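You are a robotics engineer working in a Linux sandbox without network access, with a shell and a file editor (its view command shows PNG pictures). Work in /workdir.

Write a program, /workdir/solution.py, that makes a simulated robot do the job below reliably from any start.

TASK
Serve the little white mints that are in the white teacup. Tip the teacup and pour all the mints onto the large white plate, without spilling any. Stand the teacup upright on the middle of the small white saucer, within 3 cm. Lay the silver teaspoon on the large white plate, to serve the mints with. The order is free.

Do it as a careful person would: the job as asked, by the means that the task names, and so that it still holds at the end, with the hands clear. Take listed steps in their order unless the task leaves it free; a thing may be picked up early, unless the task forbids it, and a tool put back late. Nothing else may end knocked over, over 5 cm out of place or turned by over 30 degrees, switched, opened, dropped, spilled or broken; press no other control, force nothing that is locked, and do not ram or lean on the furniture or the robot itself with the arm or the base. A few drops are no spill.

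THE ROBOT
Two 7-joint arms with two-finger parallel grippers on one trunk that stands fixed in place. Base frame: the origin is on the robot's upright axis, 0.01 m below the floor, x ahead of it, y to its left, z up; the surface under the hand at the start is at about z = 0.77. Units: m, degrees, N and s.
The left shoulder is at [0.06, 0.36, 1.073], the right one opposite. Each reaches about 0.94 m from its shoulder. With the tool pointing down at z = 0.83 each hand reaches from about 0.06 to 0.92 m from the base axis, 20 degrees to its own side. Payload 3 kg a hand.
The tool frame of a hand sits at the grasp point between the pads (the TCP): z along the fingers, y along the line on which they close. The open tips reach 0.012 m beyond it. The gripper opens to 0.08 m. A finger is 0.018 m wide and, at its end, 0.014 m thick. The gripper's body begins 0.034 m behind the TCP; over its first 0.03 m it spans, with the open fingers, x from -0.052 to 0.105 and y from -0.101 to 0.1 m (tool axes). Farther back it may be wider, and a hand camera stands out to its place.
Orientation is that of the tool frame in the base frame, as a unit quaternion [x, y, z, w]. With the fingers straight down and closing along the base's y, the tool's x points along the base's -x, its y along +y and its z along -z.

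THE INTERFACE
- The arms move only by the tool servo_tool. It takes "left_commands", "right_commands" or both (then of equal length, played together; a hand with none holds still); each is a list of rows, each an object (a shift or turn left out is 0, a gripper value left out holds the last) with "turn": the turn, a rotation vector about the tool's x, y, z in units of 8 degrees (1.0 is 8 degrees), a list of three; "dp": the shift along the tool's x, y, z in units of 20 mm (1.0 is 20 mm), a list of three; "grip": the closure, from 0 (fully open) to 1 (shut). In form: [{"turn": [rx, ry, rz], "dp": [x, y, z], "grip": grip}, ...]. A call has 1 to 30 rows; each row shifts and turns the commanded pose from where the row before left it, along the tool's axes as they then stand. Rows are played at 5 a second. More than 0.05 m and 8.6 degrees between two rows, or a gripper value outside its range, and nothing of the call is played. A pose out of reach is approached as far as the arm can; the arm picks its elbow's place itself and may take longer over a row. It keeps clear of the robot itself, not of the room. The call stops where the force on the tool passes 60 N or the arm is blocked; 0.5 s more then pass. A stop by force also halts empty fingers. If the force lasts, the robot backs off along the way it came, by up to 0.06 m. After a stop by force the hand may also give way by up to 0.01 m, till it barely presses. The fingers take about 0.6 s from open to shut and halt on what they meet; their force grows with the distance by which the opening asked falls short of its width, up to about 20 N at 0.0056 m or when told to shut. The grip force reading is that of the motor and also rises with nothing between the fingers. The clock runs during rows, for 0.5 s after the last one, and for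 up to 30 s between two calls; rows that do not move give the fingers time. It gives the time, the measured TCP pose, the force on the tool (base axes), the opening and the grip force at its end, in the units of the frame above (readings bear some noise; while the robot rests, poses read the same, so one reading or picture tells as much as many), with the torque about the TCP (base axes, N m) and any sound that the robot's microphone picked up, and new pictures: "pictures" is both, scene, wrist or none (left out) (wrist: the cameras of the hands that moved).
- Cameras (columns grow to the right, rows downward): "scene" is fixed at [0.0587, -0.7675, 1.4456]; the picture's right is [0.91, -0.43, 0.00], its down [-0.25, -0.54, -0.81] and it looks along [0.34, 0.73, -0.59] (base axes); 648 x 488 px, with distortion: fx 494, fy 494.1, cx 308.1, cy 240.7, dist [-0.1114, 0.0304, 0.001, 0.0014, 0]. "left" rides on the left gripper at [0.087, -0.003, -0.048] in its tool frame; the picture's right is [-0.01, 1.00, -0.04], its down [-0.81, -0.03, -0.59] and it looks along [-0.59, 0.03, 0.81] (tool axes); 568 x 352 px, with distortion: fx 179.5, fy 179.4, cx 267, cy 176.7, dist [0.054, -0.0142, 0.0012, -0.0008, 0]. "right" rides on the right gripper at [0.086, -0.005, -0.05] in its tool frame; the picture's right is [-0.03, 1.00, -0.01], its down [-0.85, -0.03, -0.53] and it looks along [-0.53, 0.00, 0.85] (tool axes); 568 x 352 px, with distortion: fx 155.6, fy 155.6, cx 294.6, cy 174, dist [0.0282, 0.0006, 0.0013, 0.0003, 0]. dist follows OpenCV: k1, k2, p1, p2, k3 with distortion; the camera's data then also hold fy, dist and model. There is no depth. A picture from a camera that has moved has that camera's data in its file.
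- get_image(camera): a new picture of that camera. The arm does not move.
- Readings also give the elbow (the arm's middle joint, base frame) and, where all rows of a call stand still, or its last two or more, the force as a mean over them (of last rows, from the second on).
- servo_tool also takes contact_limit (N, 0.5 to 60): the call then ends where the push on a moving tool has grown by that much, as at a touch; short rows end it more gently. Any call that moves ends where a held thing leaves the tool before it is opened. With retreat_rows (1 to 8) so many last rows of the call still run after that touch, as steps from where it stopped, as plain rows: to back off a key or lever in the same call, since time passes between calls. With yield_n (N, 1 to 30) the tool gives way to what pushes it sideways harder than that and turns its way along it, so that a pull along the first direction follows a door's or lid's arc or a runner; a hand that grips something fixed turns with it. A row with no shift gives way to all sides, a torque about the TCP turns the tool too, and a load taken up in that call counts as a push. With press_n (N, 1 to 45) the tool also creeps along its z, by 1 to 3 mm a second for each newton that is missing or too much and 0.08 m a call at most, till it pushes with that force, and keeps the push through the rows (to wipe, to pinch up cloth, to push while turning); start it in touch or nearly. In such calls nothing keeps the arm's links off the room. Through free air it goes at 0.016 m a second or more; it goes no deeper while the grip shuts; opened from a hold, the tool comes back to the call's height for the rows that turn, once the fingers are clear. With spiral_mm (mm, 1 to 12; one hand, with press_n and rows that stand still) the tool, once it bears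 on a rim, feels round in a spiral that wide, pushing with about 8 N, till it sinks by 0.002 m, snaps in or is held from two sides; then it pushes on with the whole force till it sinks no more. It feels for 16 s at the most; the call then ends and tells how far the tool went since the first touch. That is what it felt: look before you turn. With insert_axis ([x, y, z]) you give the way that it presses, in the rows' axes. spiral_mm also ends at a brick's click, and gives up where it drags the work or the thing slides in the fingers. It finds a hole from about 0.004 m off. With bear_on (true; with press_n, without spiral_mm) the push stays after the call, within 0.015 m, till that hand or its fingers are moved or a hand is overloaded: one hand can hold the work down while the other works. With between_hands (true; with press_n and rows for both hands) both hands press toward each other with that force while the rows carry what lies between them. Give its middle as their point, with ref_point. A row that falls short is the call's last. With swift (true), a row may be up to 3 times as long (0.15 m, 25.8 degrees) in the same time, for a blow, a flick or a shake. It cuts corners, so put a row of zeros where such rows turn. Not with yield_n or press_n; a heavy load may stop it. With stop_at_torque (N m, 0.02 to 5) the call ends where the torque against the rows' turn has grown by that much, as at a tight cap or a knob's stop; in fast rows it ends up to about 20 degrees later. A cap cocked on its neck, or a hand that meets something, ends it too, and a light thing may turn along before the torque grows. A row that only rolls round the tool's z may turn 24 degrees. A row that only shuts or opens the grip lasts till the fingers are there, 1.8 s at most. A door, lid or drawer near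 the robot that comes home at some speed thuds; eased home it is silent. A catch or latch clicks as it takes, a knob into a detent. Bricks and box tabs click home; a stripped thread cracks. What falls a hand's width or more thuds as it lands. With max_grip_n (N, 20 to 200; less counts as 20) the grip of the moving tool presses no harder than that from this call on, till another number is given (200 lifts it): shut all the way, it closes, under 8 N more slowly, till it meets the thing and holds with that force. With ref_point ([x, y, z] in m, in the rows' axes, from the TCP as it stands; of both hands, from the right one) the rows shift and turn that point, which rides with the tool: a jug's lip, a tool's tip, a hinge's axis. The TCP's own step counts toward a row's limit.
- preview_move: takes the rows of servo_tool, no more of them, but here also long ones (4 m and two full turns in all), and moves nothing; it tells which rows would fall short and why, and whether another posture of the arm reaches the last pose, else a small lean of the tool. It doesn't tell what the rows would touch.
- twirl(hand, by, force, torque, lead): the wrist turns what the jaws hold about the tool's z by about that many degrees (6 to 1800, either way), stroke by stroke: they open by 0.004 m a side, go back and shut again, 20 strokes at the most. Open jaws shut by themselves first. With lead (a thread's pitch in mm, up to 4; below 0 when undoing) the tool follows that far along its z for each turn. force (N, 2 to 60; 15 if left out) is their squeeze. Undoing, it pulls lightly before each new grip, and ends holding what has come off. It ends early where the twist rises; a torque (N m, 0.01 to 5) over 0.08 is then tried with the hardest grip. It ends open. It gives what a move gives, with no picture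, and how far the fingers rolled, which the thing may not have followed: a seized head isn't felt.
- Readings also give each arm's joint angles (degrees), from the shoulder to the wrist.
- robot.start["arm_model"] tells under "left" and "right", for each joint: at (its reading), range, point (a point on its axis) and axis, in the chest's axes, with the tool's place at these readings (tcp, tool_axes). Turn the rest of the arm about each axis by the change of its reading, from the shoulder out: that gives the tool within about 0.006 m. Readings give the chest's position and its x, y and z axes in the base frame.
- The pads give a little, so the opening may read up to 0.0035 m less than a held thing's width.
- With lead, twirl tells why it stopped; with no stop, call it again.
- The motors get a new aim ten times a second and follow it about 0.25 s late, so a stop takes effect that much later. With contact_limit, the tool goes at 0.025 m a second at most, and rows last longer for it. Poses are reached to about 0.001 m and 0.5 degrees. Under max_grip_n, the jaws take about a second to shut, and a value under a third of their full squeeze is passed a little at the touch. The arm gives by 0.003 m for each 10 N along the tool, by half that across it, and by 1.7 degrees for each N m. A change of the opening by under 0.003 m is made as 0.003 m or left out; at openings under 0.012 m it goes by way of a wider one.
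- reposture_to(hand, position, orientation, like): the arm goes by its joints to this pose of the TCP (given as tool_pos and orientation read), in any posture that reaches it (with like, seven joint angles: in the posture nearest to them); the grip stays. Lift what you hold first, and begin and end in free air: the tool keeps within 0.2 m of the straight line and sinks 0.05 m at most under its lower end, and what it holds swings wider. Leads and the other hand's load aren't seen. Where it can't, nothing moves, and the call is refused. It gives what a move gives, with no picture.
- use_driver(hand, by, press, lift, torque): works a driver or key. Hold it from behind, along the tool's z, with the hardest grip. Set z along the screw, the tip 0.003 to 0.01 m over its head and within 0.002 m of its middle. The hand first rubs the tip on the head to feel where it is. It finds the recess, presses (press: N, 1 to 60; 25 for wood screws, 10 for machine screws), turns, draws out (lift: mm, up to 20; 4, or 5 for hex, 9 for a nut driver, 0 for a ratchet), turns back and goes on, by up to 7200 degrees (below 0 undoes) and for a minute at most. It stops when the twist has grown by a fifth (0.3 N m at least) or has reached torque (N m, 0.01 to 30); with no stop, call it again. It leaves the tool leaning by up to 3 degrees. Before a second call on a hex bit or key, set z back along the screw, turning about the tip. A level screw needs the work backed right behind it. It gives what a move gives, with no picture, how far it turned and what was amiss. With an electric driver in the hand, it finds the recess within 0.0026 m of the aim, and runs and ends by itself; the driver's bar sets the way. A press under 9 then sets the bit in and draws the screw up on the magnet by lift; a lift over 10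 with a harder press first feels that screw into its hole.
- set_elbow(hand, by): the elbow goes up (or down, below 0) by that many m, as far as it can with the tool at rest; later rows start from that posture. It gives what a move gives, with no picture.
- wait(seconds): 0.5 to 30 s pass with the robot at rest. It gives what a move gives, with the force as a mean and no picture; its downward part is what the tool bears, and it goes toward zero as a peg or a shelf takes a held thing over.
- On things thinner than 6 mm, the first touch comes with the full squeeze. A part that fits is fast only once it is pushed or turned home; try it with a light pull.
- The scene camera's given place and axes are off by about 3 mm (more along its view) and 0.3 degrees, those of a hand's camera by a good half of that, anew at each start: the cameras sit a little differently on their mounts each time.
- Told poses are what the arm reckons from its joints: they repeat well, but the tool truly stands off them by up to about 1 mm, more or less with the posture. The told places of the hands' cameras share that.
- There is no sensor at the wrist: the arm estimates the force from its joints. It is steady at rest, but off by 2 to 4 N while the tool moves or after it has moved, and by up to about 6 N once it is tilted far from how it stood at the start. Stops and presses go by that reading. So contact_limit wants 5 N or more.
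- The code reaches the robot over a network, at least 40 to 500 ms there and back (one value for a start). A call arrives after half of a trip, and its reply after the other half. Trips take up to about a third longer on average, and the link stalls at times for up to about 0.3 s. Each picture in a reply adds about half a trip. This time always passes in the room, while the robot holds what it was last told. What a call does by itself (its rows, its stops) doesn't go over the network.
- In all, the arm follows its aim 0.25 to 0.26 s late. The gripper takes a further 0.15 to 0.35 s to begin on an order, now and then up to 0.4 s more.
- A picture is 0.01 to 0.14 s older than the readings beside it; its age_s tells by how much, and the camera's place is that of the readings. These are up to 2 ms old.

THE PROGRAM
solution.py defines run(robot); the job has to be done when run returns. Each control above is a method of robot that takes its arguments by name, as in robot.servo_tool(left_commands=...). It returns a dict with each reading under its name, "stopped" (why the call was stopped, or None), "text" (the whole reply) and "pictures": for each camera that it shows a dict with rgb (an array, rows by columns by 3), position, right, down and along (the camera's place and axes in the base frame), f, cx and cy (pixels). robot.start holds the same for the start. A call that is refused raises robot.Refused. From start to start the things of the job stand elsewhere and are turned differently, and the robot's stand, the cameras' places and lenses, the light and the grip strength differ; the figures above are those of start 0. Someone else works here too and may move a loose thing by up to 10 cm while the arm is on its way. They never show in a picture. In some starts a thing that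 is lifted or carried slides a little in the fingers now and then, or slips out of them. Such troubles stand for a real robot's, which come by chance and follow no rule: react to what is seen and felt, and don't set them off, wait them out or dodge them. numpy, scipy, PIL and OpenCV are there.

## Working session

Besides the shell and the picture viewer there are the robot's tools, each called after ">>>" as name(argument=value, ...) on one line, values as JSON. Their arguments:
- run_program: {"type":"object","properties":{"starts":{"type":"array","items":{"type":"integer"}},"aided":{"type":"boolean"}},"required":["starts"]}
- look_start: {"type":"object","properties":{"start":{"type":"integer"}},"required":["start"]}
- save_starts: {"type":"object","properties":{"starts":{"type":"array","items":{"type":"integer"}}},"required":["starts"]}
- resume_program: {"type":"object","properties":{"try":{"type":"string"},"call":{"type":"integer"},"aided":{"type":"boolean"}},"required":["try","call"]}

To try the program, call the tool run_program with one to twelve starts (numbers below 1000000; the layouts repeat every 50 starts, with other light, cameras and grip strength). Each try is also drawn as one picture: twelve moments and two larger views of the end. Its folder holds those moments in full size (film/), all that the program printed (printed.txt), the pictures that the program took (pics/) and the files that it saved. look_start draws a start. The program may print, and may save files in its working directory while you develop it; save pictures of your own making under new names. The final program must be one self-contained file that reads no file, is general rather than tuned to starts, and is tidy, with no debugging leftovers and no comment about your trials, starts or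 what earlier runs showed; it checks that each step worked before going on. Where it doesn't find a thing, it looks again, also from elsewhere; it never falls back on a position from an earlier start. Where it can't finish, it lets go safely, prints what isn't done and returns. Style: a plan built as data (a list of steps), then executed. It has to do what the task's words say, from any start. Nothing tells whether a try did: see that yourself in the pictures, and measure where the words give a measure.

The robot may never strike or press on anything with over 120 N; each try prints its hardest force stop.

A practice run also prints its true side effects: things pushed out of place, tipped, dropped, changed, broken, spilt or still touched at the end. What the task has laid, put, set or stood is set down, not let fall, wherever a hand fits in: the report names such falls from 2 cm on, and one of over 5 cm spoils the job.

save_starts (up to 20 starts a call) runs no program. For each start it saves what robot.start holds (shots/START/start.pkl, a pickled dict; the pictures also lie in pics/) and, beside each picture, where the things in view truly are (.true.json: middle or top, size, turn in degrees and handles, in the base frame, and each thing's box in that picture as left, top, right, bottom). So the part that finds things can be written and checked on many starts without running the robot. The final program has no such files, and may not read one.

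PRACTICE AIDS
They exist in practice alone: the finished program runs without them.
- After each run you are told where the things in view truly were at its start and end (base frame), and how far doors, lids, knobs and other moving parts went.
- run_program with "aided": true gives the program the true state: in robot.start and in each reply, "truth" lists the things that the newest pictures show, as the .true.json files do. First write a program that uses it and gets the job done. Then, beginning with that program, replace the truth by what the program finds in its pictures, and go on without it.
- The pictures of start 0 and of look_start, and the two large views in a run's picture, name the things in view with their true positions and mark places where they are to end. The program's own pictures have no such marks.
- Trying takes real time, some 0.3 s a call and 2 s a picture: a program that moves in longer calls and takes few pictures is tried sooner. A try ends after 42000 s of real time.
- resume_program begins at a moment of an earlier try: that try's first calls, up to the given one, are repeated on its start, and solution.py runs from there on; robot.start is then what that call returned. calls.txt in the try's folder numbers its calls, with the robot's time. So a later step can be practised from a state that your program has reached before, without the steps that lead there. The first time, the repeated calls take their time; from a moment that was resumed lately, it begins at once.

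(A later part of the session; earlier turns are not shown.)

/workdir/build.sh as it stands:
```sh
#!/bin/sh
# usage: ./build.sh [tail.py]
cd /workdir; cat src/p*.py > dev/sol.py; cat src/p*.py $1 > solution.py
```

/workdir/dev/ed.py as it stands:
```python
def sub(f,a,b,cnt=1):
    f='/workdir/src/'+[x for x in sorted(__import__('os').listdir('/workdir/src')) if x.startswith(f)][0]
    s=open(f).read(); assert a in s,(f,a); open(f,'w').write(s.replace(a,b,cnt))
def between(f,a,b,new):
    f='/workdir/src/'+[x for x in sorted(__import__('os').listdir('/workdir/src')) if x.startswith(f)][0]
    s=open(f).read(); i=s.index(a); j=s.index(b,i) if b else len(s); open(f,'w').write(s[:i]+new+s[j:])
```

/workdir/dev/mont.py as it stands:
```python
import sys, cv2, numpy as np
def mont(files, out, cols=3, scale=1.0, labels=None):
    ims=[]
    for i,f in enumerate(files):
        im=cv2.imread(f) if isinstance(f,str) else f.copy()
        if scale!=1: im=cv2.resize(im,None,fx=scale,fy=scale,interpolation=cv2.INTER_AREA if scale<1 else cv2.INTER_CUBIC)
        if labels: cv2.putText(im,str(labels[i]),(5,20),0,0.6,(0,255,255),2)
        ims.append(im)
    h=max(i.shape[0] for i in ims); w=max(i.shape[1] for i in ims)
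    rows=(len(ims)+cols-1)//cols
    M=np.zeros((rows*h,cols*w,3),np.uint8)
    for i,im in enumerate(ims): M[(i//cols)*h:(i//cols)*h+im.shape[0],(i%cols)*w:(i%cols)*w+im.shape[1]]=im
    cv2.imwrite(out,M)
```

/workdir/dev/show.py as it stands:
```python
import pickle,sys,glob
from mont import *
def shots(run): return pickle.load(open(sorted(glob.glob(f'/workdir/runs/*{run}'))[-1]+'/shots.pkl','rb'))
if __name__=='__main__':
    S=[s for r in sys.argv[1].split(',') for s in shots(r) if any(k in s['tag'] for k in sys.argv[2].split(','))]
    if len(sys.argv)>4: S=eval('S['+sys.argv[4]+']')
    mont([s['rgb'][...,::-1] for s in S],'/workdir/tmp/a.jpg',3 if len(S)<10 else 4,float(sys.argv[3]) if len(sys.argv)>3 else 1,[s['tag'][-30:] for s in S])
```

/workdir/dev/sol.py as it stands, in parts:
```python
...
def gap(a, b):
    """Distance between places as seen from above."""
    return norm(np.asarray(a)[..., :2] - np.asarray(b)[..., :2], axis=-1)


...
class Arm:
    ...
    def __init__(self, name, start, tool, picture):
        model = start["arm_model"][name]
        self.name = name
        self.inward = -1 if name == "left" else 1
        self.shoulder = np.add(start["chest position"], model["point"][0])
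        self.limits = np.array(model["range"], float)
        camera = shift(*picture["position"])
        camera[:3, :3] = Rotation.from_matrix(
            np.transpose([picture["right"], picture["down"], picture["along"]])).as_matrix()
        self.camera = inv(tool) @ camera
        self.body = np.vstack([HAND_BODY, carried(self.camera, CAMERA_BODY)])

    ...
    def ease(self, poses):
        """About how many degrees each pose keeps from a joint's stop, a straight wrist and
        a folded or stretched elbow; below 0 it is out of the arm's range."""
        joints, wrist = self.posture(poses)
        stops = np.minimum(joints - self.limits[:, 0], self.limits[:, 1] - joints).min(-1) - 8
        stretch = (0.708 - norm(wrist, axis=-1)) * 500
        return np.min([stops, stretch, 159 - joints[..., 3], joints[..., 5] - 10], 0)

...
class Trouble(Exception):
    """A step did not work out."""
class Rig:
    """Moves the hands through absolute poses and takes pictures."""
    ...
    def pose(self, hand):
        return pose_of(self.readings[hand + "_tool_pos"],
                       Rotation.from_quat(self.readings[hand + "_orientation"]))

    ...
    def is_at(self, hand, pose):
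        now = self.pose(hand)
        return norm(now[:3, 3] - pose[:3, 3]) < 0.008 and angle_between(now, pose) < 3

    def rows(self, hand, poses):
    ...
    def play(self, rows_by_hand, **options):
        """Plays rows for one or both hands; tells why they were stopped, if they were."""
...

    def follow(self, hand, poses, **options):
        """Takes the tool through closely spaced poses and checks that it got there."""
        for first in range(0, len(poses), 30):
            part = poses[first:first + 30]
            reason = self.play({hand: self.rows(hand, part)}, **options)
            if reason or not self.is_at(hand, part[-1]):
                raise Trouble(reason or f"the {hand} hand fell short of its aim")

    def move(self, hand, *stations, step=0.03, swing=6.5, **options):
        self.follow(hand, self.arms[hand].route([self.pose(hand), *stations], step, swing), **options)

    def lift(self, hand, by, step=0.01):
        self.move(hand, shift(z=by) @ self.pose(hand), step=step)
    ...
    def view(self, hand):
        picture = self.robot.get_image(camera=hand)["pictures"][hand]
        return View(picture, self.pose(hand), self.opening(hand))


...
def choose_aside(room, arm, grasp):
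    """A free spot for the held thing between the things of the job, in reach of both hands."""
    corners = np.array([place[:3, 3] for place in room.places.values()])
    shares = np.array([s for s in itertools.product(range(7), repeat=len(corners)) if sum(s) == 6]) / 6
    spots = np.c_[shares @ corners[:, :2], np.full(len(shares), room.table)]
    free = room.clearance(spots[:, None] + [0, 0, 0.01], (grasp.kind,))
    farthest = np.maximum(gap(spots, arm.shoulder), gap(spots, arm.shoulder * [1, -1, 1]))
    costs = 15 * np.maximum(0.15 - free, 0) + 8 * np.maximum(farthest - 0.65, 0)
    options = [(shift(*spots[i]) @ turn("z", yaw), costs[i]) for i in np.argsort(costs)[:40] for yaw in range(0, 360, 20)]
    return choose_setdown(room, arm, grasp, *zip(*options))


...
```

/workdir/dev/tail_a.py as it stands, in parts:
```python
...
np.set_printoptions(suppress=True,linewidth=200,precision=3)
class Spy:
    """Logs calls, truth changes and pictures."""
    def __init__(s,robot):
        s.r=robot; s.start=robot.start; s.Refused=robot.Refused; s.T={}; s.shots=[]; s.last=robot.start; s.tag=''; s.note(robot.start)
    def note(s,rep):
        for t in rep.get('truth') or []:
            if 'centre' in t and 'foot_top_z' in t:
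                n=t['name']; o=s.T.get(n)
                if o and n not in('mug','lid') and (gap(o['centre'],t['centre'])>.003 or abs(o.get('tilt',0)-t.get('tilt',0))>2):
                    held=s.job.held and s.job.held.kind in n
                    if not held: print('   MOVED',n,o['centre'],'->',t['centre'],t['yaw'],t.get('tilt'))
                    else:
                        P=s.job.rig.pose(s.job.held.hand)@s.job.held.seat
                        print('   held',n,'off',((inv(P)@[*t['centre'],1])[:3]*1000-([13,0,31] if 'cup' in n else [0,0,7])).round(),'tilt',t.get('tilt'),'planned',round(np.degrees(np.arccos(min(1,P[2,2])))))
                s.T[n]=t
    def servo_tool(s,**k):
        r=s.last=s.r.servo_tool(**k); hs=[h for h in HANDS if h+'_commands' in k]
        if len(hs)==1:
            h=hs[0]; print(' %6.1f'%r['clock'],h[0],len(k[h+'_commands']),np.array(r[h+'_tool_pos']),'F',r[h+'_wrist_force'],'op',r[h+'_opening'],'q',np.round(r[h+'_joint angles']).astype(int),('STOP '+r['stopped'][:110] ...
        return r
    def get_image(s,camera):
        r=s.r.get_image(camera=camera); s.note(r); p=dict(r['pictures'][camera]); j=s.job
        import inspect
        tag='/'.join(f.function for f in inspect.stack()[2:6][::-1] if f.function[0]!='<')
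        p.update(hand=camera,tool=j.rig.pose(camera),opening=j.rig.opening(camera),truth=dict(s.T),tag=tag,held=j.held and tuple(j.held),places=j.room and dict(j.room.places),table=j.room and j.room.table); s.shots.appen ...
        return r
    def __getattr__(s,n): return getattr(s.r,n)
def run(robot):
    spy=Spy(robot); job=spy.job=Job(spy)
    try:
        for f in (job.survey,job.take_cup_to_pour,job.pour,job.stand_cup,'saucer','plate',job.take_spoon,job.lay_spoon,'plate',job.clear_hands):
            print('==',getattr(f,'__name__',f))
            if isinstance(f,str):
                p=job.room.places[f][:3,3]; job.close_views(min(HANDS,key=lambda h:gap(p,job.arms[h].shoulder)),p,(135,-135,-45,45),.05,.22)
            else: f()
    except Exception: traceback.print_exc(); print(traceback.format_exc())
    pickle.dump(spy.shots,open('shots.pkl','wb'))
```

View /workdir/tmp/a.jpg

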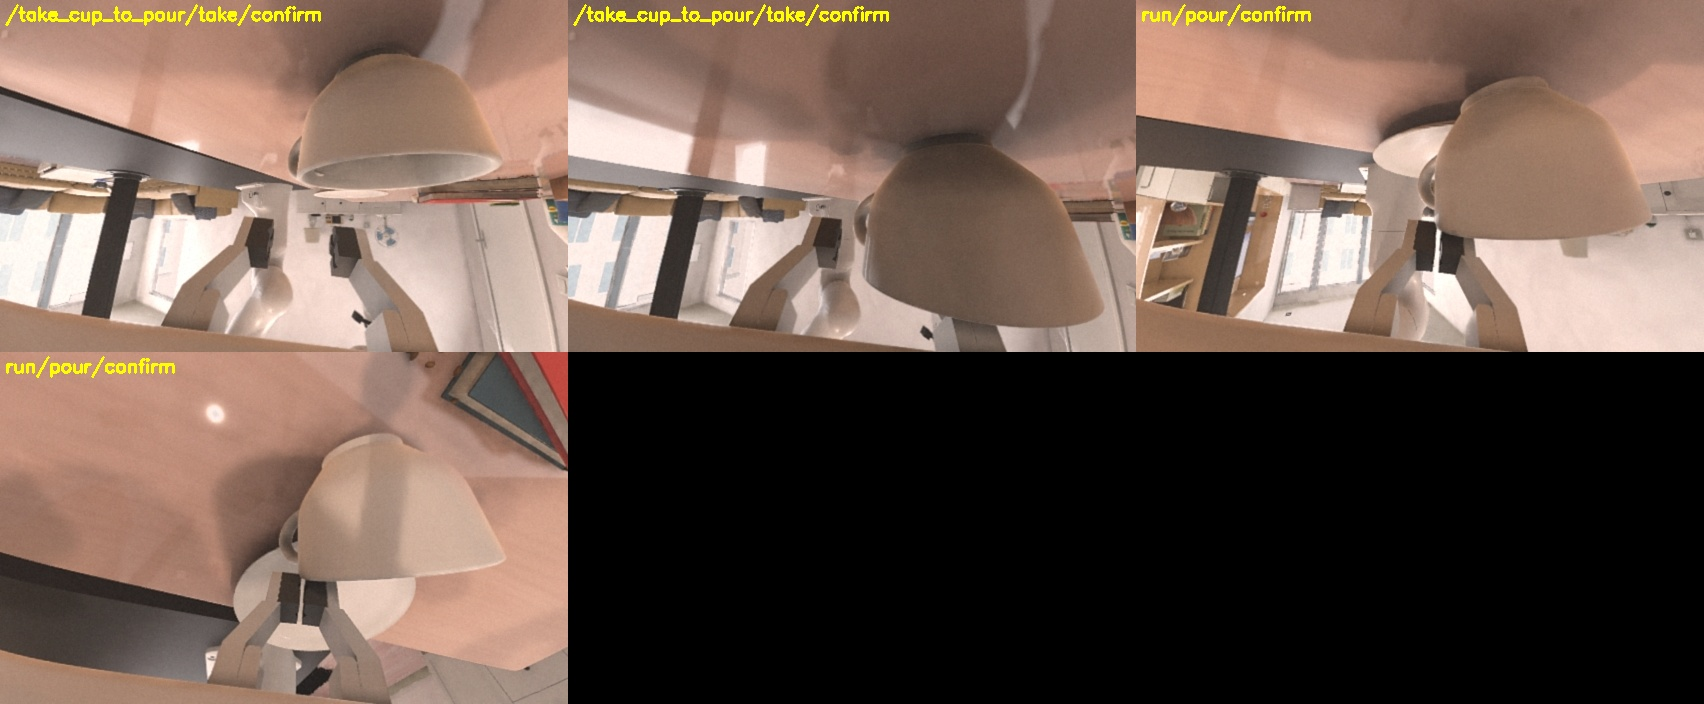

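View /workdir/runs/009_start100/film.png

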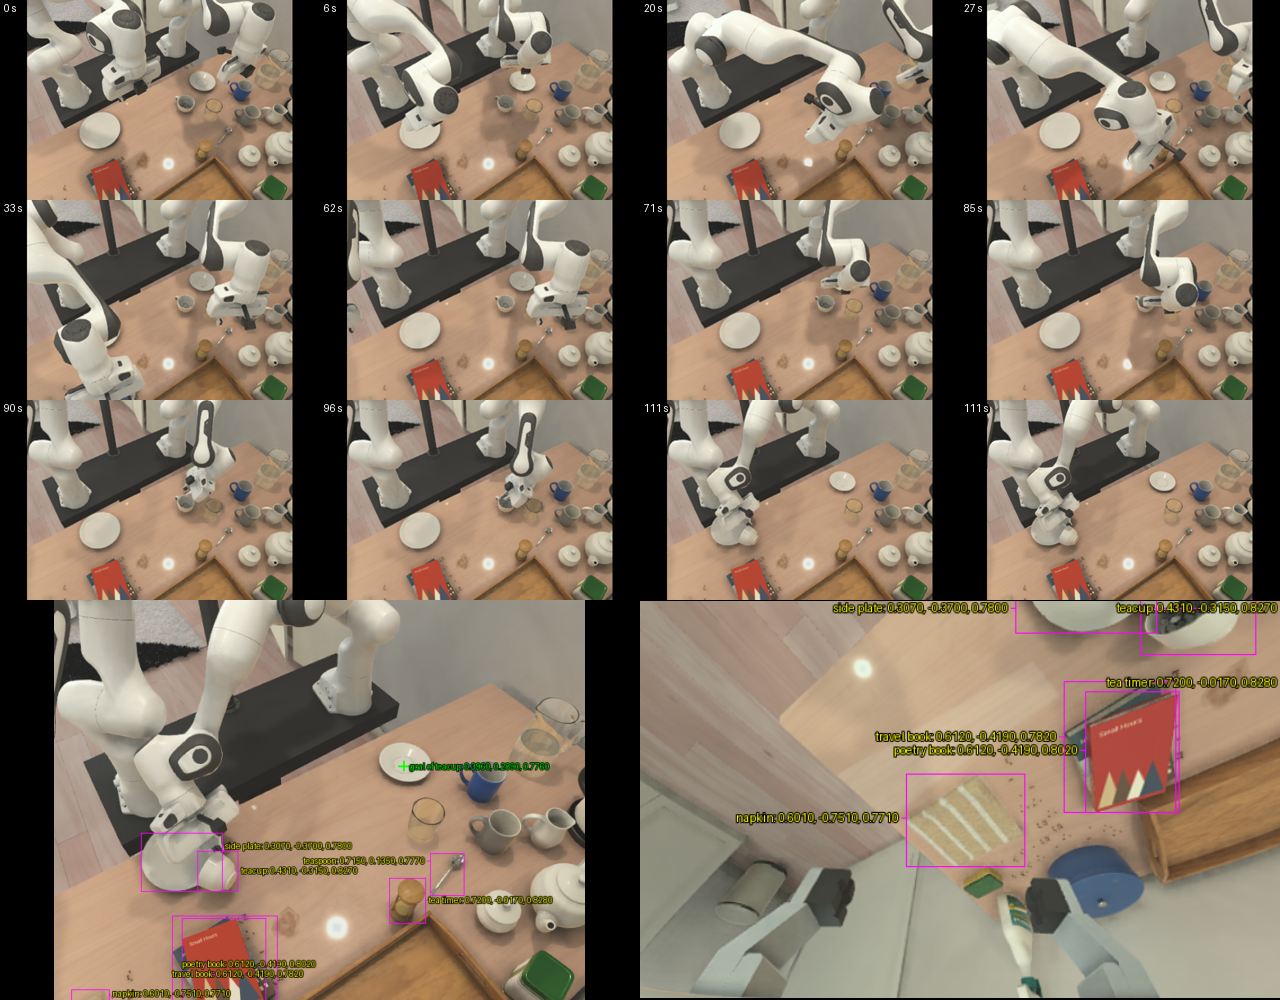

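```bash
cd /workdir && python - <<'E'
s=open('dev/tail_a.py').read()
spy=s[:s.index('def run(')]
spy=spy.replace("class Spy:","""import builtins
LOG=open('log.txt','w') if __name__!='solution' else None
def log(*a): builtins.print(*a,file=LOG,flush=True)
def print(*a): log(*a); builtins.print(*a)
class Spy:""").replace("print('   MOVED'","log('   MOVED'").replace("print('   held'","log('   held'").replace("print(' %6.1f'","log(' %6.1f'")
spy=spy.replace("if o and n not in('mug','lid') and (gap","if o and n not in('mug','lid') and (s.job.held and s.job.held.kind in n or gap")
open('dev/spy.py','w').write(spy)
open('dev/tail_a.py','w').write(s[s.index('def run('):].replace("print('==',","log('==',").replace("traceback.print_exc(); print(traceback.format_exc())","log(traceback.format_exc()); print(traceback.format_exc()[-150:]); log(spy.last['text'])"))
open('dev/tail_b.py','w').write('''
def follow(self, hand, poses, **options):
    n=4 if self.robot.job.held else 30
    for first in range(0, len(poses), n):
        part = poses[first:first + n]
        reason = self.play({hand: self.rows(hand, part)}, **options)
        if n==4: self.view(hand)
        if reason or not self.is_at(hand, part[-1]):
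            log(self.pose(hand),part[-1]); log(self.robot.preview_move(**{hand+'_commands':self.rows(hand,poses[first+n-1:][:20])}))
            raise Trouble(reason or f"the {hand} hand fell short of its aim")
Rig.follow=follow
''')
E
./build.sh "dev/spy.py dev/tail_a.py dev/tail_b.py"
```

```text
(no output)
```

>>> run_program(starts=[100], aided=true)

```text
start 100: the program ran to its end; ended at 127 s after 76 calls; force stops 0; side effects: teacup tipped; teacup is still touched; picture: runs/010_start100/film.png
truly, at the start (base frame, m): teacup middle [0.466, 0.086, 0.801], turned -167.0 degrees; side plate middle [0.346, -0.34, 0.78], turned 55.0 degrees; saucer top [0.396, 0.289, 0.776], turned 59.0 degrees; teaspoon middle [0.715, 0.135, 0.777], turned 102.0 degrees; tumbler middle [0.587, 0.172, 0.816], turned 42.0 degrees; mug middle [0.704, 0.288, 0.817], turned -148.0 degrees; tea timer middle [0.72, -0.017, 0.828], turned 85.0 degrees; sugar bowl lid middle [0.854, 0.143, 0.846], turned 77.0 degrees; mug middle [0.575, 0.39, 0.817], turned -156.0 degrees; teapot lid middle [0.919, 0.283, 0.899], turned 100.0 degrees; sugar bowl middle [0.854, 0.143, 0.802], turned 77.0 degrees; milk jug middle [0.775, 0.404, 0.82], turned -141.0 degrees; saucer middle [0.396, 0.289, 0.78], turned 59.0 degrees; poetry book middle [0.612, -0.419, 0.802], turned 78.0 degrees; teapot middle [0.92, 0.28, 0.829], turned 100.0 degrees; travel book middle [0.612, -0.419, 0.782], turned 91.0 degrees
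truly, at the end (base frame, m): teacup middle [0.411, -0.323, 0.834], turned 125.0 degrees; side plate middle [0.346, -0.34, 0.78], turned 55.0 degrees; saucer top [0.396, 0.289, 0.776], turned 59.0 degrees; teaspoon middle [0.715, 0.135, 0.777], turned 102.0 degrees; poetry book middle [0.612, -0.419, 0.802], turned 78.0 degrees; travel book middle [0.612, -0.419, 0.782], turned 91.0 degrees; tea timer middle [0.72, -0.017, 0.828], turned 85.0 degrees; napkin middle [0.601, -0.751, 0.771], its own corners [[0.706, -0.849, 0.77], [0.706, -0.843, 0.771], [0.698, -0.845, 0.772], [0.695, -0.848, 0.774]], 26% lying open
truly, parts that move: kettle lid turns from 0 (shut) to 82 (open) degrees: -0 at the start, -0 to -0 on the way, -0 at the end
", line 1053, in follow
    raise Trouble(reason or f"the {hand} hand fell short of its aim")
<run_path>.Trouble: the left hand fell short of its aim
```

```bash
cd /workdir && sed -n '/op 0.005/,$p' runs/010_start100/log.txt | cut -c1-900
```

```text
   94.9 l 3 [0.445 0.113 0.824] F [-0.7, 0.1, 4.7] op 0.0054 q [   0   19   23  140   56   40 -150]  
   96.5 l 4 [0.445 0.112 0.859] F [-1.2, 1.8, -4.9] op 0.0051 q [   0   13   23  140   54   45 -146]  
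   held teacup off [ 1. -2. -2.] tilt 4 planned 1
   98.0 l 1 [0.445 0.113 0.868] F [-1.8, 0.9, -2.3] op 0.0051 q [  -1   12   23  141   54   46 -146]  
   held teacup off [-0. -2. -1.] tilt 3 planned 0
== pour
  100.7 l 4 [0.441 0.079 0.869] F [-2.3, 2.6, -3.7] op 0.0051 q [   2   14   25  139   54   44 -144]  
   held teacup off [-0. -2. -2.] tilt 3 planned 0
  102.8 l 4 [0.434 0.012 0.869] F [-1.0, 2.4, -2.9] op 0.0048 q [   7   19   27  132   50   43 -140]  
   held teacup off [-0. -2. -3.] tilt 3 planned 1
  104.9 l 4 [ 0.428 -0.056  0.868] F [-2.1, 2.6, -3.6] op 0.0048 q [  12   25   28  124   44   44 -134]  
   held teacup off [ 0. -3. -3.] tilt 4 planned 0
  107.2 l 4 [ 0.421 -0.124  0.868] F [-0.8, 1.4, -2.3] op 0.0048 q [  18   32   29  114   37   45 -128]  
   held teacup off [ 0. -3. -3.] tilt 4 planned 0
  109.5 l 4 [ 0.413 -0.192  0.868] F [-1.7, 2.0, -4.5] op 0.0048 q [  25   40   28  101   30   50 -123]  
   held teacup off [ 1. -2. -3.] tilt 4 planned 0
  111.8 l 4 [ 0.409 -0.26   0.867] F [-3.0, 0.3, -4.6] op 0.0048 q [  32   50   27   85   24   56 -118]  
   held teacup off [ 1. -2. -4.] tilt 4 planned 0
  114.0 l 4 [ 0.404 -0.293  0.867] F [-2.0, 0.8, -1.6] op 0.0048 q [  36   55   27   74   20   61 -116]  
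   held teacup off [ 0. -2. -3.] tilt 4 planned 0
   held teacup off [ 0. -2. -3.] tilt 4 planned 0
  116.9 l 4 [ 0.406 -0.293  0.866] F [-2.4, 2.7, 0.3] op 0.0048 q [  43   50   20   79   14   54 -112]  
   held teacup off [ 1. -3. -3.] tilt 14 planned 15
  119.3 l 4 [ 0.402 -0.294  0.866] F [-2.1, 1.0, -1.6] op 0.0048 q [ 54  45   9  85  -1  45 -98]  
   held teacup off [ 1. -2. -3.] tilt 34 planned 35
  121.1 l 2 [ 0.4   -0.295  0.864] F [-1.6, 2.1, -2.8] op 0.0048 q [ 61  44   3  86  -9  43 -91]  
   held teacup off [ 2. -2. -3.] tilt 44 planned 45
   held teacup off [ 2. -2. -3.] tilt 44 planned 45
  123.9 l 4 [ 0.389 -0.299  0.852] F [-1.9, 1.6, -2.3] op 0.0048 q [ 76  46 -10  87 -26  43 -74]  
   held teacup off [ 2. -2. -2.] tilt 64 planned 65
  126.0 l 4 [ 0.38  -0.302  0.847] F [-1.5, 1.8, -3.6] op 0.0048 q [ 87  50 -20  84 -35  49 -64]  
   held teacup off [ 1. -1. -2.] tilt 80 planned 81
[[ 0.71   0.271  0.65   0.38 ]
 [ 0.258 -0.959  0.118 -0.302]
 [ 0.655  0.084 -0.751  0.847]
 [ 0.     0.     0.     1.   ]] [[ 0.662  0.264  0.701  0.377]
 [ 0.241 -0.961  0.134 -0.303]
 [ 0.709  0.08  -0.7    0.847]
 [ 0.     0.     0.     1.   ]]
{'stopped': None, 'text': 'left hand would fall short: row 1 (row 1: the arm would meet the other arm; short by 0.003 m and 4.0 degrees; no clear posture reaches the last pose from here; it does with the tool turned by [4.0, -14.0, 1.0] degrees about the base axes)', 'left hand would fall short': 'row 1 (row 1: the arm would meet the other arm; short by 0.003 m and 4.0 degrees; no clear posture reaches the last pose from here; it does with the tool turned by [4.0, -14.0, 1.0] degrees about the base axes)', 'truth': [{'name': 'teacup', 'centre': [0.411, -0.323, 0.834], 'size': [0.112, 0.086, 0.062], 'yaw': 125.0, 'tilt': 80, 'foot_top_z':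 [0.76, 0.909], 'handles': [[0.383, -0.297, 0.798]]}, {'name': 'side plate', 'centre': [0.346, -0.34, 0.78], 'size': [0.2, 0.197, 0.02], 'yaw': 55.0, 'tilt': 0, 'foot_top_z': [0.77, 0.79]}, {'name': 'saucer', 'top': [0.396, 0.289, 0.776], 'size': [0.07, 0
Traceback (most recent call last):
  File "solution.py", line 1041, in run
    else: f()
          ~^^
  File "solution.py", line 975, in pour
    self.rig.follow(hand, poses[(TILTS > 45) & (TILTS <= 85)])
    ~~~~~~~~~~~~~~~^^^^^^^^^^^^^^^^^^^^^^^^^^^^^^^^^^^^^^^^^^^
  File "solution.py", line 1053, in follow
    raise Trouble(reason or f"the {hand} hand fell short of its aim")
<run_path>.Trouble: the left hand fell short of its aim

", line 1053, in follow
    raise Trouble(reason or f"the {hand} hand fell short of its aim")
<run_path>.Trouble: the left hand fell short of its aim

clock: 126.0
left_tool_pos: [0.3795, -0.3019, 0.8467]
left_orientation: [0.925, 0.143, 0.353, -0.009]
left_wrist_force: [-1.5, 1.8, -3.6]
left_torque: [0.17, -0.09, -0.27]
left_opening: 0.0048
left_gripper_force: 48.1
left_joint angles: [86.6, 50.5, -19.9, 84.0, -35.4, 48.7, -64.0]
left_elbow: [0.1049, 0.069, 1.2138]
left hand out of reach, approached as far as the arm can: row 4 (row 4: the arm would meet the other arm; short by 0.003 m and 4.0 degrees)
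right_tool_pos: [0.3598, -0.6204, 1.1198]
right_orientation: [0.34, 0.94, 0.0, 0.001]
right_wrist_force: [0.5, 0.5, -0.9]
right_torque: [-0.12, 0.16, -0.1]
right_opening: 0.08
right_gripper_force: 0.0
right_joint angles: [-50.3, -28.9, 8.1, 140.0, 4.3, 68.7, -5.0]
right_elbow: [0.0169, -0.2901, 1.389]
left joints allow a turn about the tool's z of: [150.0, -20.0]
chest position: [0.0001, -0.0002, 1.0729]
chest axes: [[1.0, 0.0, -0.0001], [0.0, 1.0, 0.0001], [0.0001, -0.0001, 1.0]]
```

```bash
cd /workdir/dev && python - <<'E'
from ed import *
sub('p2','''        """About how many degrees each pose keeps from a joint's stop, a straight wrist and
        a folded or stretched elbow; below 0 it is out of the arm's range."""''','''        """About how many degrees each pose keeps from a joint's stop, a straight wrist, a folded
        or stretched elbow and the other arm's shoulder; below 0 it is out of the arm's range."""''')
sub('p2','''        return np.min([stops, stretch,''','''        apart = (gap(poses[..., :3, 3] - 0.28 * poses[..., :3, 2], self.other_shoulder) - 0.2) * 300
        return np.min([stops, stretch, apart,''')
sub('p2','''        self.limits =''','''        self.other_shoulder = self.shoulder * [1, -1, 1]
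        self.limits =''')
sub('p7','arm.shoulder * [1, -1, 1]','arm.other_shoulder')
E
cd ..; sed -i 's/n=4 if/n=8 if/; s/if n==4/if n==8/' dev/tail_b.py; ./build.sh "dev/spy.py dev/tail_a.py dev/tail_b.py"
```

```text
(no output)
```

>>> run_program(starts=[100,101,102,103,106,109,111,114], aided=true)

```text
start 100: the program ran to its end; ended at 198 s after 114 calls; force stops 0; side effects: teacup is still touched; picture: runs/011_start100/film.png
truly, at the start (base frame, m): teacup middle [0.466, 0.086, 0.801], turned -167.0 degrees; side plate middle [0.346, -0.34, 0.78], turned 55.0 degrees; saucer top [0.396, 0.289, 0.776], turned 59.0 degrees; teaspoon middle [0.715, 0.135, 0.777], turned 102.0 degrees; tumbler middle [0.587, 0.172, 0.816], turned 42.0 degrees; mug middle [0.704, 0.288, 0.817], turned -148.0 degrees; tea timer middle [0.72, -0.017, 0.828], turned 85.0 degrees; sugar bowl lid middle [0.854, 0.143, 0.846], turned 77.0 degrees; mug middle [0.575, 0.39, 0.817], turned -156.0 degrees; teapot lid middle [0.919, 0.283, 0.899], turned 100.0 degrees; sugar bowl middle [0.854, 0.143, 0.802], turned 77.0 degrees; milk jug middle [0.775, 0.404, 0.82], turned -141.0 degrees; saucer middle [0.396, 0.289, 0.78], turned 59.0 degrees; poetry book middle [0.612, -0.419, 0.802], turned 78.0 degrees; teapot middle [0.92, 0.28, 0.829], turned 100.0 degrees; travel book middle [0.612, -0.419, 0.782], turned 91.0 degrees
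truly, at the end (base frame, m): teacup middle [0.386, 0.28, 0.807], turned -142.0 degrees; side plate middle [0.339, -0.341, 0.78], turned 53.0 degrees; saucer top [0.396, 0.289, 0.776], turned 59.0 degrees; teaspoon middle [0.715, 0.135, 0.777], turned 102.0 degrees; saucer middle [0.396, 0.289, 0.78], turned 59.0 degrees; mug middle [0.575, 0.39, 0.817], turned -156.0 degrees; tumbler middle [0.587, 0.172, 0.816], turned 42.0 degrees; mug middle [0.704, 0.288, 0.817], turned -148.0 degrees; water jug middle [0.613, 0.624, 0.875], turned 53.0 degrees; milk jug middle [0.775, 0.404, 0.82], turned -141.0 degrees; tea timer middle [0.72, -0.017, 0.828], turned 85.0 degrees; sugar bowl lid middle [0.854, 0.143, 0.846], turned 77.0 degrees; sugar bowl middle [0.854, 0.143, 0.802], turned 77.0 degrees
truly, parts that move: kettle lid turns from 0 (shut) to 82 (open) degrees: -0 at the start, -0 to -0 on the way, -0 at the end
n.py", line 589, in touch_down
    raise Trouble("something is in the way under the hand")
<run_path>.Trouble: something is in the way under the hand

start 101: the program ran to its end; ended at 300 s after 186 calls; force stops 0; side effects: spilled 1 ml, and the words allow no drop; picture: runs/011_start101/film.png
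truly, at the start (base frame, m): teacup middle [0.611, 0.007, 0.787], turned -100.0 degrees; side plate middle [0.348, -0.337, 0.766], turned -80.0 degrees; saucer top [0.394, 0.302, 0.763], turned 159.0 degrees; teaspoon middle [0.753, 0.254, 0.763], turned 95.0 degrees; tumbler middle [0.596, 0.21, 0.802], turned 40.0 degrees; mug middle [0.641, 0.327, 0.804], turned -105.0 degrees; poetry book middle [0.628, -0.365, 0.789], turned 137.0 degrees; saucer middle [0.394, 0.302, 0.766], turned 159.0 degrees; travel book middle [0.628, -0.365, 0.768], turned 150.0 degrees; tea timer middle [0.769, 0.12, 0.814], turned 86.0 degrees; mug middle [0.628, 0.535, 0.804], turned 125.0 degrees
truly, at the end (base frame, m): teacup middle [0.397, 0.289, 0.794], turned -75.0 degrees; side plate middle [0.348, -0.337, 0.766], turned -80.0 degrees; saucer top [0.394, 0.302, 0.763], turned 159.0 degrees; teaspoon middle [0.321, -0.316, 0.771], turned 46.0 degrees; mug middle [0.628, 0.535, 0.804], turned 125.0 degrees

start 102: the program ran to its end; ended at 60 s after 30 calls; force stops 0; side effects: none; picture: runs/011_start102/film.png
truly, at the start (base frame, m): teacup middle [0.641, 0.001, 0.791], turned -178.0 degrees; side plate middle [0.37, -0.446, 0.77], turned -3.0 degrees; saucer top [0.455, -0.091, 0.766], turned 19.0 degrees; teaspoon middle [0.815, 0.088, 0.767], turned -82.0 degrees; poetry book middle [0.614, -0.486, 0.791], turned 51.0 degrees; travel book middle [0.614, -0.486, 0.771], turned 64.0 degrees; saucer middle [0.455, -0.091, 0.77], turned 19.0 degrees; tumbler middle [0.654, 0.181, 0.806], turned 75.0 degrees
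truly, at the end (base frame, m): teacup middle [0.641, 0.001, 0.791], turned -178.0 degrees; side plate middle [0.37, -0.446, 0.77], turned -3.0 degrees; saucer top [0.455, -0.091, 0.766], turned 19.0 degrees; teaspoon middle [0.815, 0.088, 0.767], turned -82.0 degrees; tea timer middle [0.779, -0.048, 0.823], turned 62.0 degrees; sugar bowl lid middle [0.91, 0.084, 0.836], turned 74.0 degrees; tumbler middle [0.654, 0.181, 0.806], turned 75.0 degrees; sugar bowl middle [0.91, 0.084, 0.792], turned 74.0 degrees; mug middle [0.706, 0.289, 0.807], turned 139.0 degrees; lid middle [1.034, 0.072, 0.867], turned 119.0 degrees; tea tin middle [1.034, 0.072, 0.816], turned 119.0 degrees; teapot lid middle [1.025, 0.251, 0.889], turned 47.0 degrees; teapot middle [1.023, 0.248, 0.819], turned 47.0 degrees; saucer middle [0.455, -0.091, 0.77], turned 19.0 degrees; milk jug middle [0.852, 0.377, 0.81], turned -164.0 degrees; poetry book middle [0.614, -0.486, 0.791], turned 51.0 degrees
  File "solution.py", line 685, in path
    raise Trouble(f"the {arm.name} hand has no clear way")
<run_path>.Trouble: the left hand has no clear way

start 103: the program ran to its end; ended at 316 s after 148 calls; force stops 0; side effects: teaspoon is still touched; picture: runs/011_start103/film.png
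truly, at the start (base frame, m): teacup middle [0.677, -0.28, 0.784], turned -176.0 degrees; side plate middle [0.4, -0.382, 0.763], turned 177.0 degrees; saucer top [0.453, -0.103, 0.759], turned -157.0 degrees; teaspoon middle [0.836, 0.124, 0.76], turned 75.0 degrees; saucer middle [0.453, -0.103, 0.763], turned -157.0 degrees; tumbler middle [0.685, 0.056, 0.799], turned 136.0 degrees
truly, at the end (base frame, m): teacup middle [0.464, -0.101, 0.79], turned -1.0 degrees; side plate middle [0.4, -0.382, 0.763], turned 177.0 degrees; saucer top [0.453, -0.103, 0.759], turned -157.0 degrees; teaspoon middle [0.825, 0.126, 0.807], turned 102.0 degrees; sugar bowl lid middle [0.896, 0.033, 0.829], turned 121.0 degrees; sugar bowl middle [0.896, 0.033, 0.785], turned 121.0 degrees; tea timer middle [0.778, -0.03, 0.815], turned 29.0 degrees; mug middle [0.764, 0.21, 0.8], turned -130.0 degrees; tumbler middle [0.685, 0.056, 0.799], turned 136.0 degrees; tea tin middle [1.069, 0.054, 0.809], turned 127.0 degrees; lid middle [1.069, 0.054, 0.86], turned 127.0 degrees; milk jug middle [0.906, 0.326, 0.803], turned 156.0 degrees; teapot middle [1.093, 0.241, 0.812], turned 102.0 degrees; teapot lid middle [1.092, 0.244, 0.882], turned 102.0 degrees; wooden tray middle [0.981, -0.272, 0.783], turned 85.0 degrees; saucer middle [0.453, -0.103, 0.763], turned -157.0 degrees
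truly, parts that move: kettle lid turns from 0 (shut) to 82 (open) degrees: -0 at the start, -0 to -0 on the way, -0 at the end
  File "solution.py", line 685, in path
    raise Trouble(f"the {arm.name} hand has no clear way")
<run_path>.Trouble: the left hand has no clear way

start 106: the program ran to its end; ended at 309 s after 174 calls; force stops 0; side effects: none; picture: runs/011_start106/film.png
truly, at the start (base frame, m): teacup middle [0.593, -0.033, 0.794], turned -99.0 degrees; side plate middle [0.488, -0.18, 0.773], turned 159.0 degrees; saucer top [0.397, 0.107, 0.769], turned 100.0 degrees; teaspoon middle [0.629, 0.081, 0.77], turned 166.0 degrees; tumbler middle [0.62, 0.183, 0.809], turned 76.0 degrees; poetry book middle [0.6, -0.43, 0.795], turned 35.0 degrees; saucer middle [0.397, 0.107, 0.773], turned 100.0 degrees; travel book middle [0.6, -0.43, 0.774], turned 48.0 degrees; tea timer middle [0.695, -0.02, 0.82], turned 87.0 degrees; mug middle [0.66, 0.313, 0.81], turned 176.0 degrees; sugar bowl lid middle [0.84, 0.127, 0.839], turned 29.0 degrees; lid middle [0.864, -0.563, 0.851], turned 138.0 degrees
truly, at the end (base frame, m): teacup middle [0.388, 0.117, 0.8], turned 139.0 degrees; side plate middle [0.489, -0.18, 0.773], turned 159.0 degrees; teaspoon middle [0.523, -0.194, 0.778], turned -115.0 degrees; napkin middle [0.583, -0.755, 0.764], its own corners [[0.682, -0.858, 0.763], [0.682, -0.852, 0.764], [0.675, -0.854, 0.765], [0.671, -0.856, 0.767]], 26% lying open; poetry book middle [0.6, -0.43, 0.795], turned 35.0 degrees
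truly, parts that move: kettle lid turns from 0 (shut) to 82 (open) degrees: -0 at the start, -0 to -0 on the way, -0 at the end

start 109: the program ran to its end; ended at 251 s after 150 calls; force stops 0; side effects: spilled 1 ml, and the words allow no drop; picture: runs/011_start109/film.png
truly, at the start (base frame, m): teacup middle [0.595, -0.097, 0.791], turned 126.0 degrees; side plate middle [0.378, -0.453, 0.77], turned -163.0 degrees; saucer top [0.418, 0.127, 0.766], turned -33.0 degrees; teaspoon middle [0.785, 0.215, 0.767], turned 77.0 degrees; saucer middle [0.418, 0.127, 0.77], turned -33.0 degrees; poetry book middle [0.642, -0.489, 0.792], turned 97.0 degrees; travel book middle [0.642, -0.489, 0.772], turned 110.0 degrees; tumbler middle [0.685, 0.169, 0.806], turned 53.0 degrees; tea timer middle [0.749, 0.003, 0.821], turned 108.0 degrees
truly, at the end (base frame, m): teacup middle [0.411, 0.13, 0.797], turned 159.0 degrees; side plate middle [0.378, -0.453, 0.77], turned -163.0 degrees; teaspoon middle [0.811, 0.211, 0.767], turned 67.0 degrees; tumbler middle [0.685, 0.169, 0.806], turned 53.0 degrees; sugar bowl lid middle [0.891, 0.162, 0.836], turned 40.0 degrees; sugar bowl middle [0.891, 0.162, 0.793], turned 40.0 degrees; mug middle [0.702, 0.296, 0.808], turned -153.0 degrees; tea timer middle [0.749, 0.003, 0.821], turned 108.0 degrees; tea tin middle [1.031, 0.09, 0.817], turned 82.0 degrees; lid middle [1.031, 0.09, 0.867], turned 82.0 degrees; mug middle [0.673, 0.422, 0.808], turned 105.0 degrees; teapot middle [1.008, 0.325, 0.819], turned 147.0 degrees; teapot lid middle [1.005, 0.327, 0.889], turned 147.0 degrees; saucer middle [0.418, 0.127, 0.77], turned -33.0 degrees; wooden tray middle [0.913, -0.198, 0.791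], turned 83.0 degrees; napkin middle [0.573, -0.722, 0.762], its own corners [[0.67, -0.828, 0.761], [0.67, -0.822, 0.762], [0.663, -0.823, 0.763], [0.659, -0.826, 0.764]], 26% lying open
truly, parts that move: kettle lid turns from 0 (shut) to 82 (open) degrees: -0 at the start, -0 to -0 on the way, -0 at the end
"solution.py", line 939, in check_hold
    raise Trouble(f"the {self.held.kind} is not in the hand")
<run_path>.Trouble: the spoon is not in the hand

start 111: the program ran to its end; ended at 319 s after 193 calls; force stops 0; side effects: spilled 3 ml, and the words allow no drop; something was spilt; picture: runs/011_start111/film.png
truly, at the start (base frame, m): teacup middle [0.667, -0.152, 0.789], turned 29.0 degrees; side plate middle [0.457, -0.519, 0.768], turned 54.0 degrees; saucer top [0.44, 0.192, 0.764], turned 168.0 degrees; teaspoon middle [0.813, 0.124, 0.765], turned 100.0 degrees; saucer middle [0.44, 0.192, 0.768], turned 168.0 degrees; poetry book middle [0.685, -0.497, 0.791], turned 83.0 degrees
truly, at the end (base frame, m): teacup middle [0.438, 0.178, 0.795], turned -110.0 degrees; side plate middle [0.457, -0.519, 0.768], turned 54.0 degrees; saucer top [0.44, 0.192, 0.764], turned 168.0 degrees; teaspoon middle [0.435, -0.043, 0.765], turned 0.0 degrees; saucer middle [0.44, 0.192, 0.768], turned 168.0 degrees; tumbler middle [0.73, 0.092, 0.804], turned 78.0 degrees; tea timer middle [0.778, -0.042, 0.822], turned 75.0 degrees
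truly, parts that move: kettle lid turns from 0 (shut) to 82 (open) degrees: -0 at the start, -0 to -0 on the way, -0 at the end
~~~~~~^^
Refused: the rows must be a list of 1 to 30 entries

start 114: the program ran to its end; ended at 259 s after 157 calls; force stops 0; side effects: spilled 1 ml, and the words allow no drop; teaspoon is still touched; picture: runs/011_start114/film.png
truly, at the start (base frame, m): teacup middle [0.715, 0.013, 0.788], turned 47.0 degrees; side plate middle [0.468, -0.41, 0.767], turned -5.0 degrees; saucer top [0.378, 0.274, 0.763], turned -139.0 degrees; teaspoon middle [0.734, 0.293, 0.764], turned -85.0 degrees; tumbler middle [0.645, 0.269, 0.803], turned 103.0 degrees; tea timer middle [0.786, 0.174, 0.818], turned 97.0 degrees; poetry book middle [0.727, -0.339, 0.789], turned 112.0 degrees; travel book middle [0.727, -0.339, 0.769], turned 125.0 degrees; sugar bowl lid middle [0.851, 0.303, 0.833], turned 81.0 degrees; saucer middle [0.378, 0.274, 0.767], turned -139.0 degrees; sugar bowl middle [0.851, 0.303, 0.79], turned 81.0 degrees; mug middle [0.719, 0.446, 0.805], turned -107.0 degrees
truly, at the end (base frame, m): teacup middle [0.39, 0.282, 0.794], turned 52.0 degrees; side plate middle [0.468, -0.41, 0.767], turned -5.0 degrees; saucer top [0.378, 0.274, 0.763], turned -139.0 degrees; teaspoon middle [0.735, 0.293, 0.812], turned -124.0 degrees; tumbler middle [0.645, 0.269, 0.803], turned 103.0 degrees; sugar bowl lid middle [0.851, 0.303, 0.833], turned 81.0 degrees; sugar bowl middle [0.851, 0.303, 0.79], turned 81.0 degrees; tea timer middle [0.786, 0.174, 0.818], turned 97.0 degrees; mug middle [0.719, 0.446, 0.805], turned -107.0 degrees; mug middle [0.597, 0.545, 0.805], turned 129.0 degrees; milk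 jug middle [0.71, 0.596, 0.807], turned 180.0 degrees; tea tin middle [1.048, 0.34, 0.814], turned 86.0 degrees; lid middle [1.048, 0.34, 0.864], turned 86.0 degrees; teapot lid middle [0.957, 0.529, 0.886], turned 174.0 degrees; teapot middle [0.961, 0.529, 0.816], turned 174.0 degrees; saucer middle [0.378, 0.274, 0.767], turned -139.0 degrees
truly, parts that move: kettle lid turns from 0 (shut) to 82 (open) degrees: -0 at the start, -0 to -0 on the way, -0 at the end
  File "solution.py", line 685, in path
    raise Trouble(f"the {arm.name} hand has no clear way")
<run_path>.Trouble: the left hand has no clear way
```

```bash
cd /workdir/dev && python - <<'E'
from show import *
ims=[];L=[]
for r in ('011_start101','011_start103','011_start106','011_start109','011_start111','011_start114'):
    S=shots(r); c=[s for s in S if s['tag']=='run/close_views' or s['tag'].endswith('/run/close_views')]
    ims.append(c[5]['rgb'][...,::-1]); L.append(r)
mont(ims,'../tmp/a.jpg',3,1,L)
E
```

```text
(no output)
```

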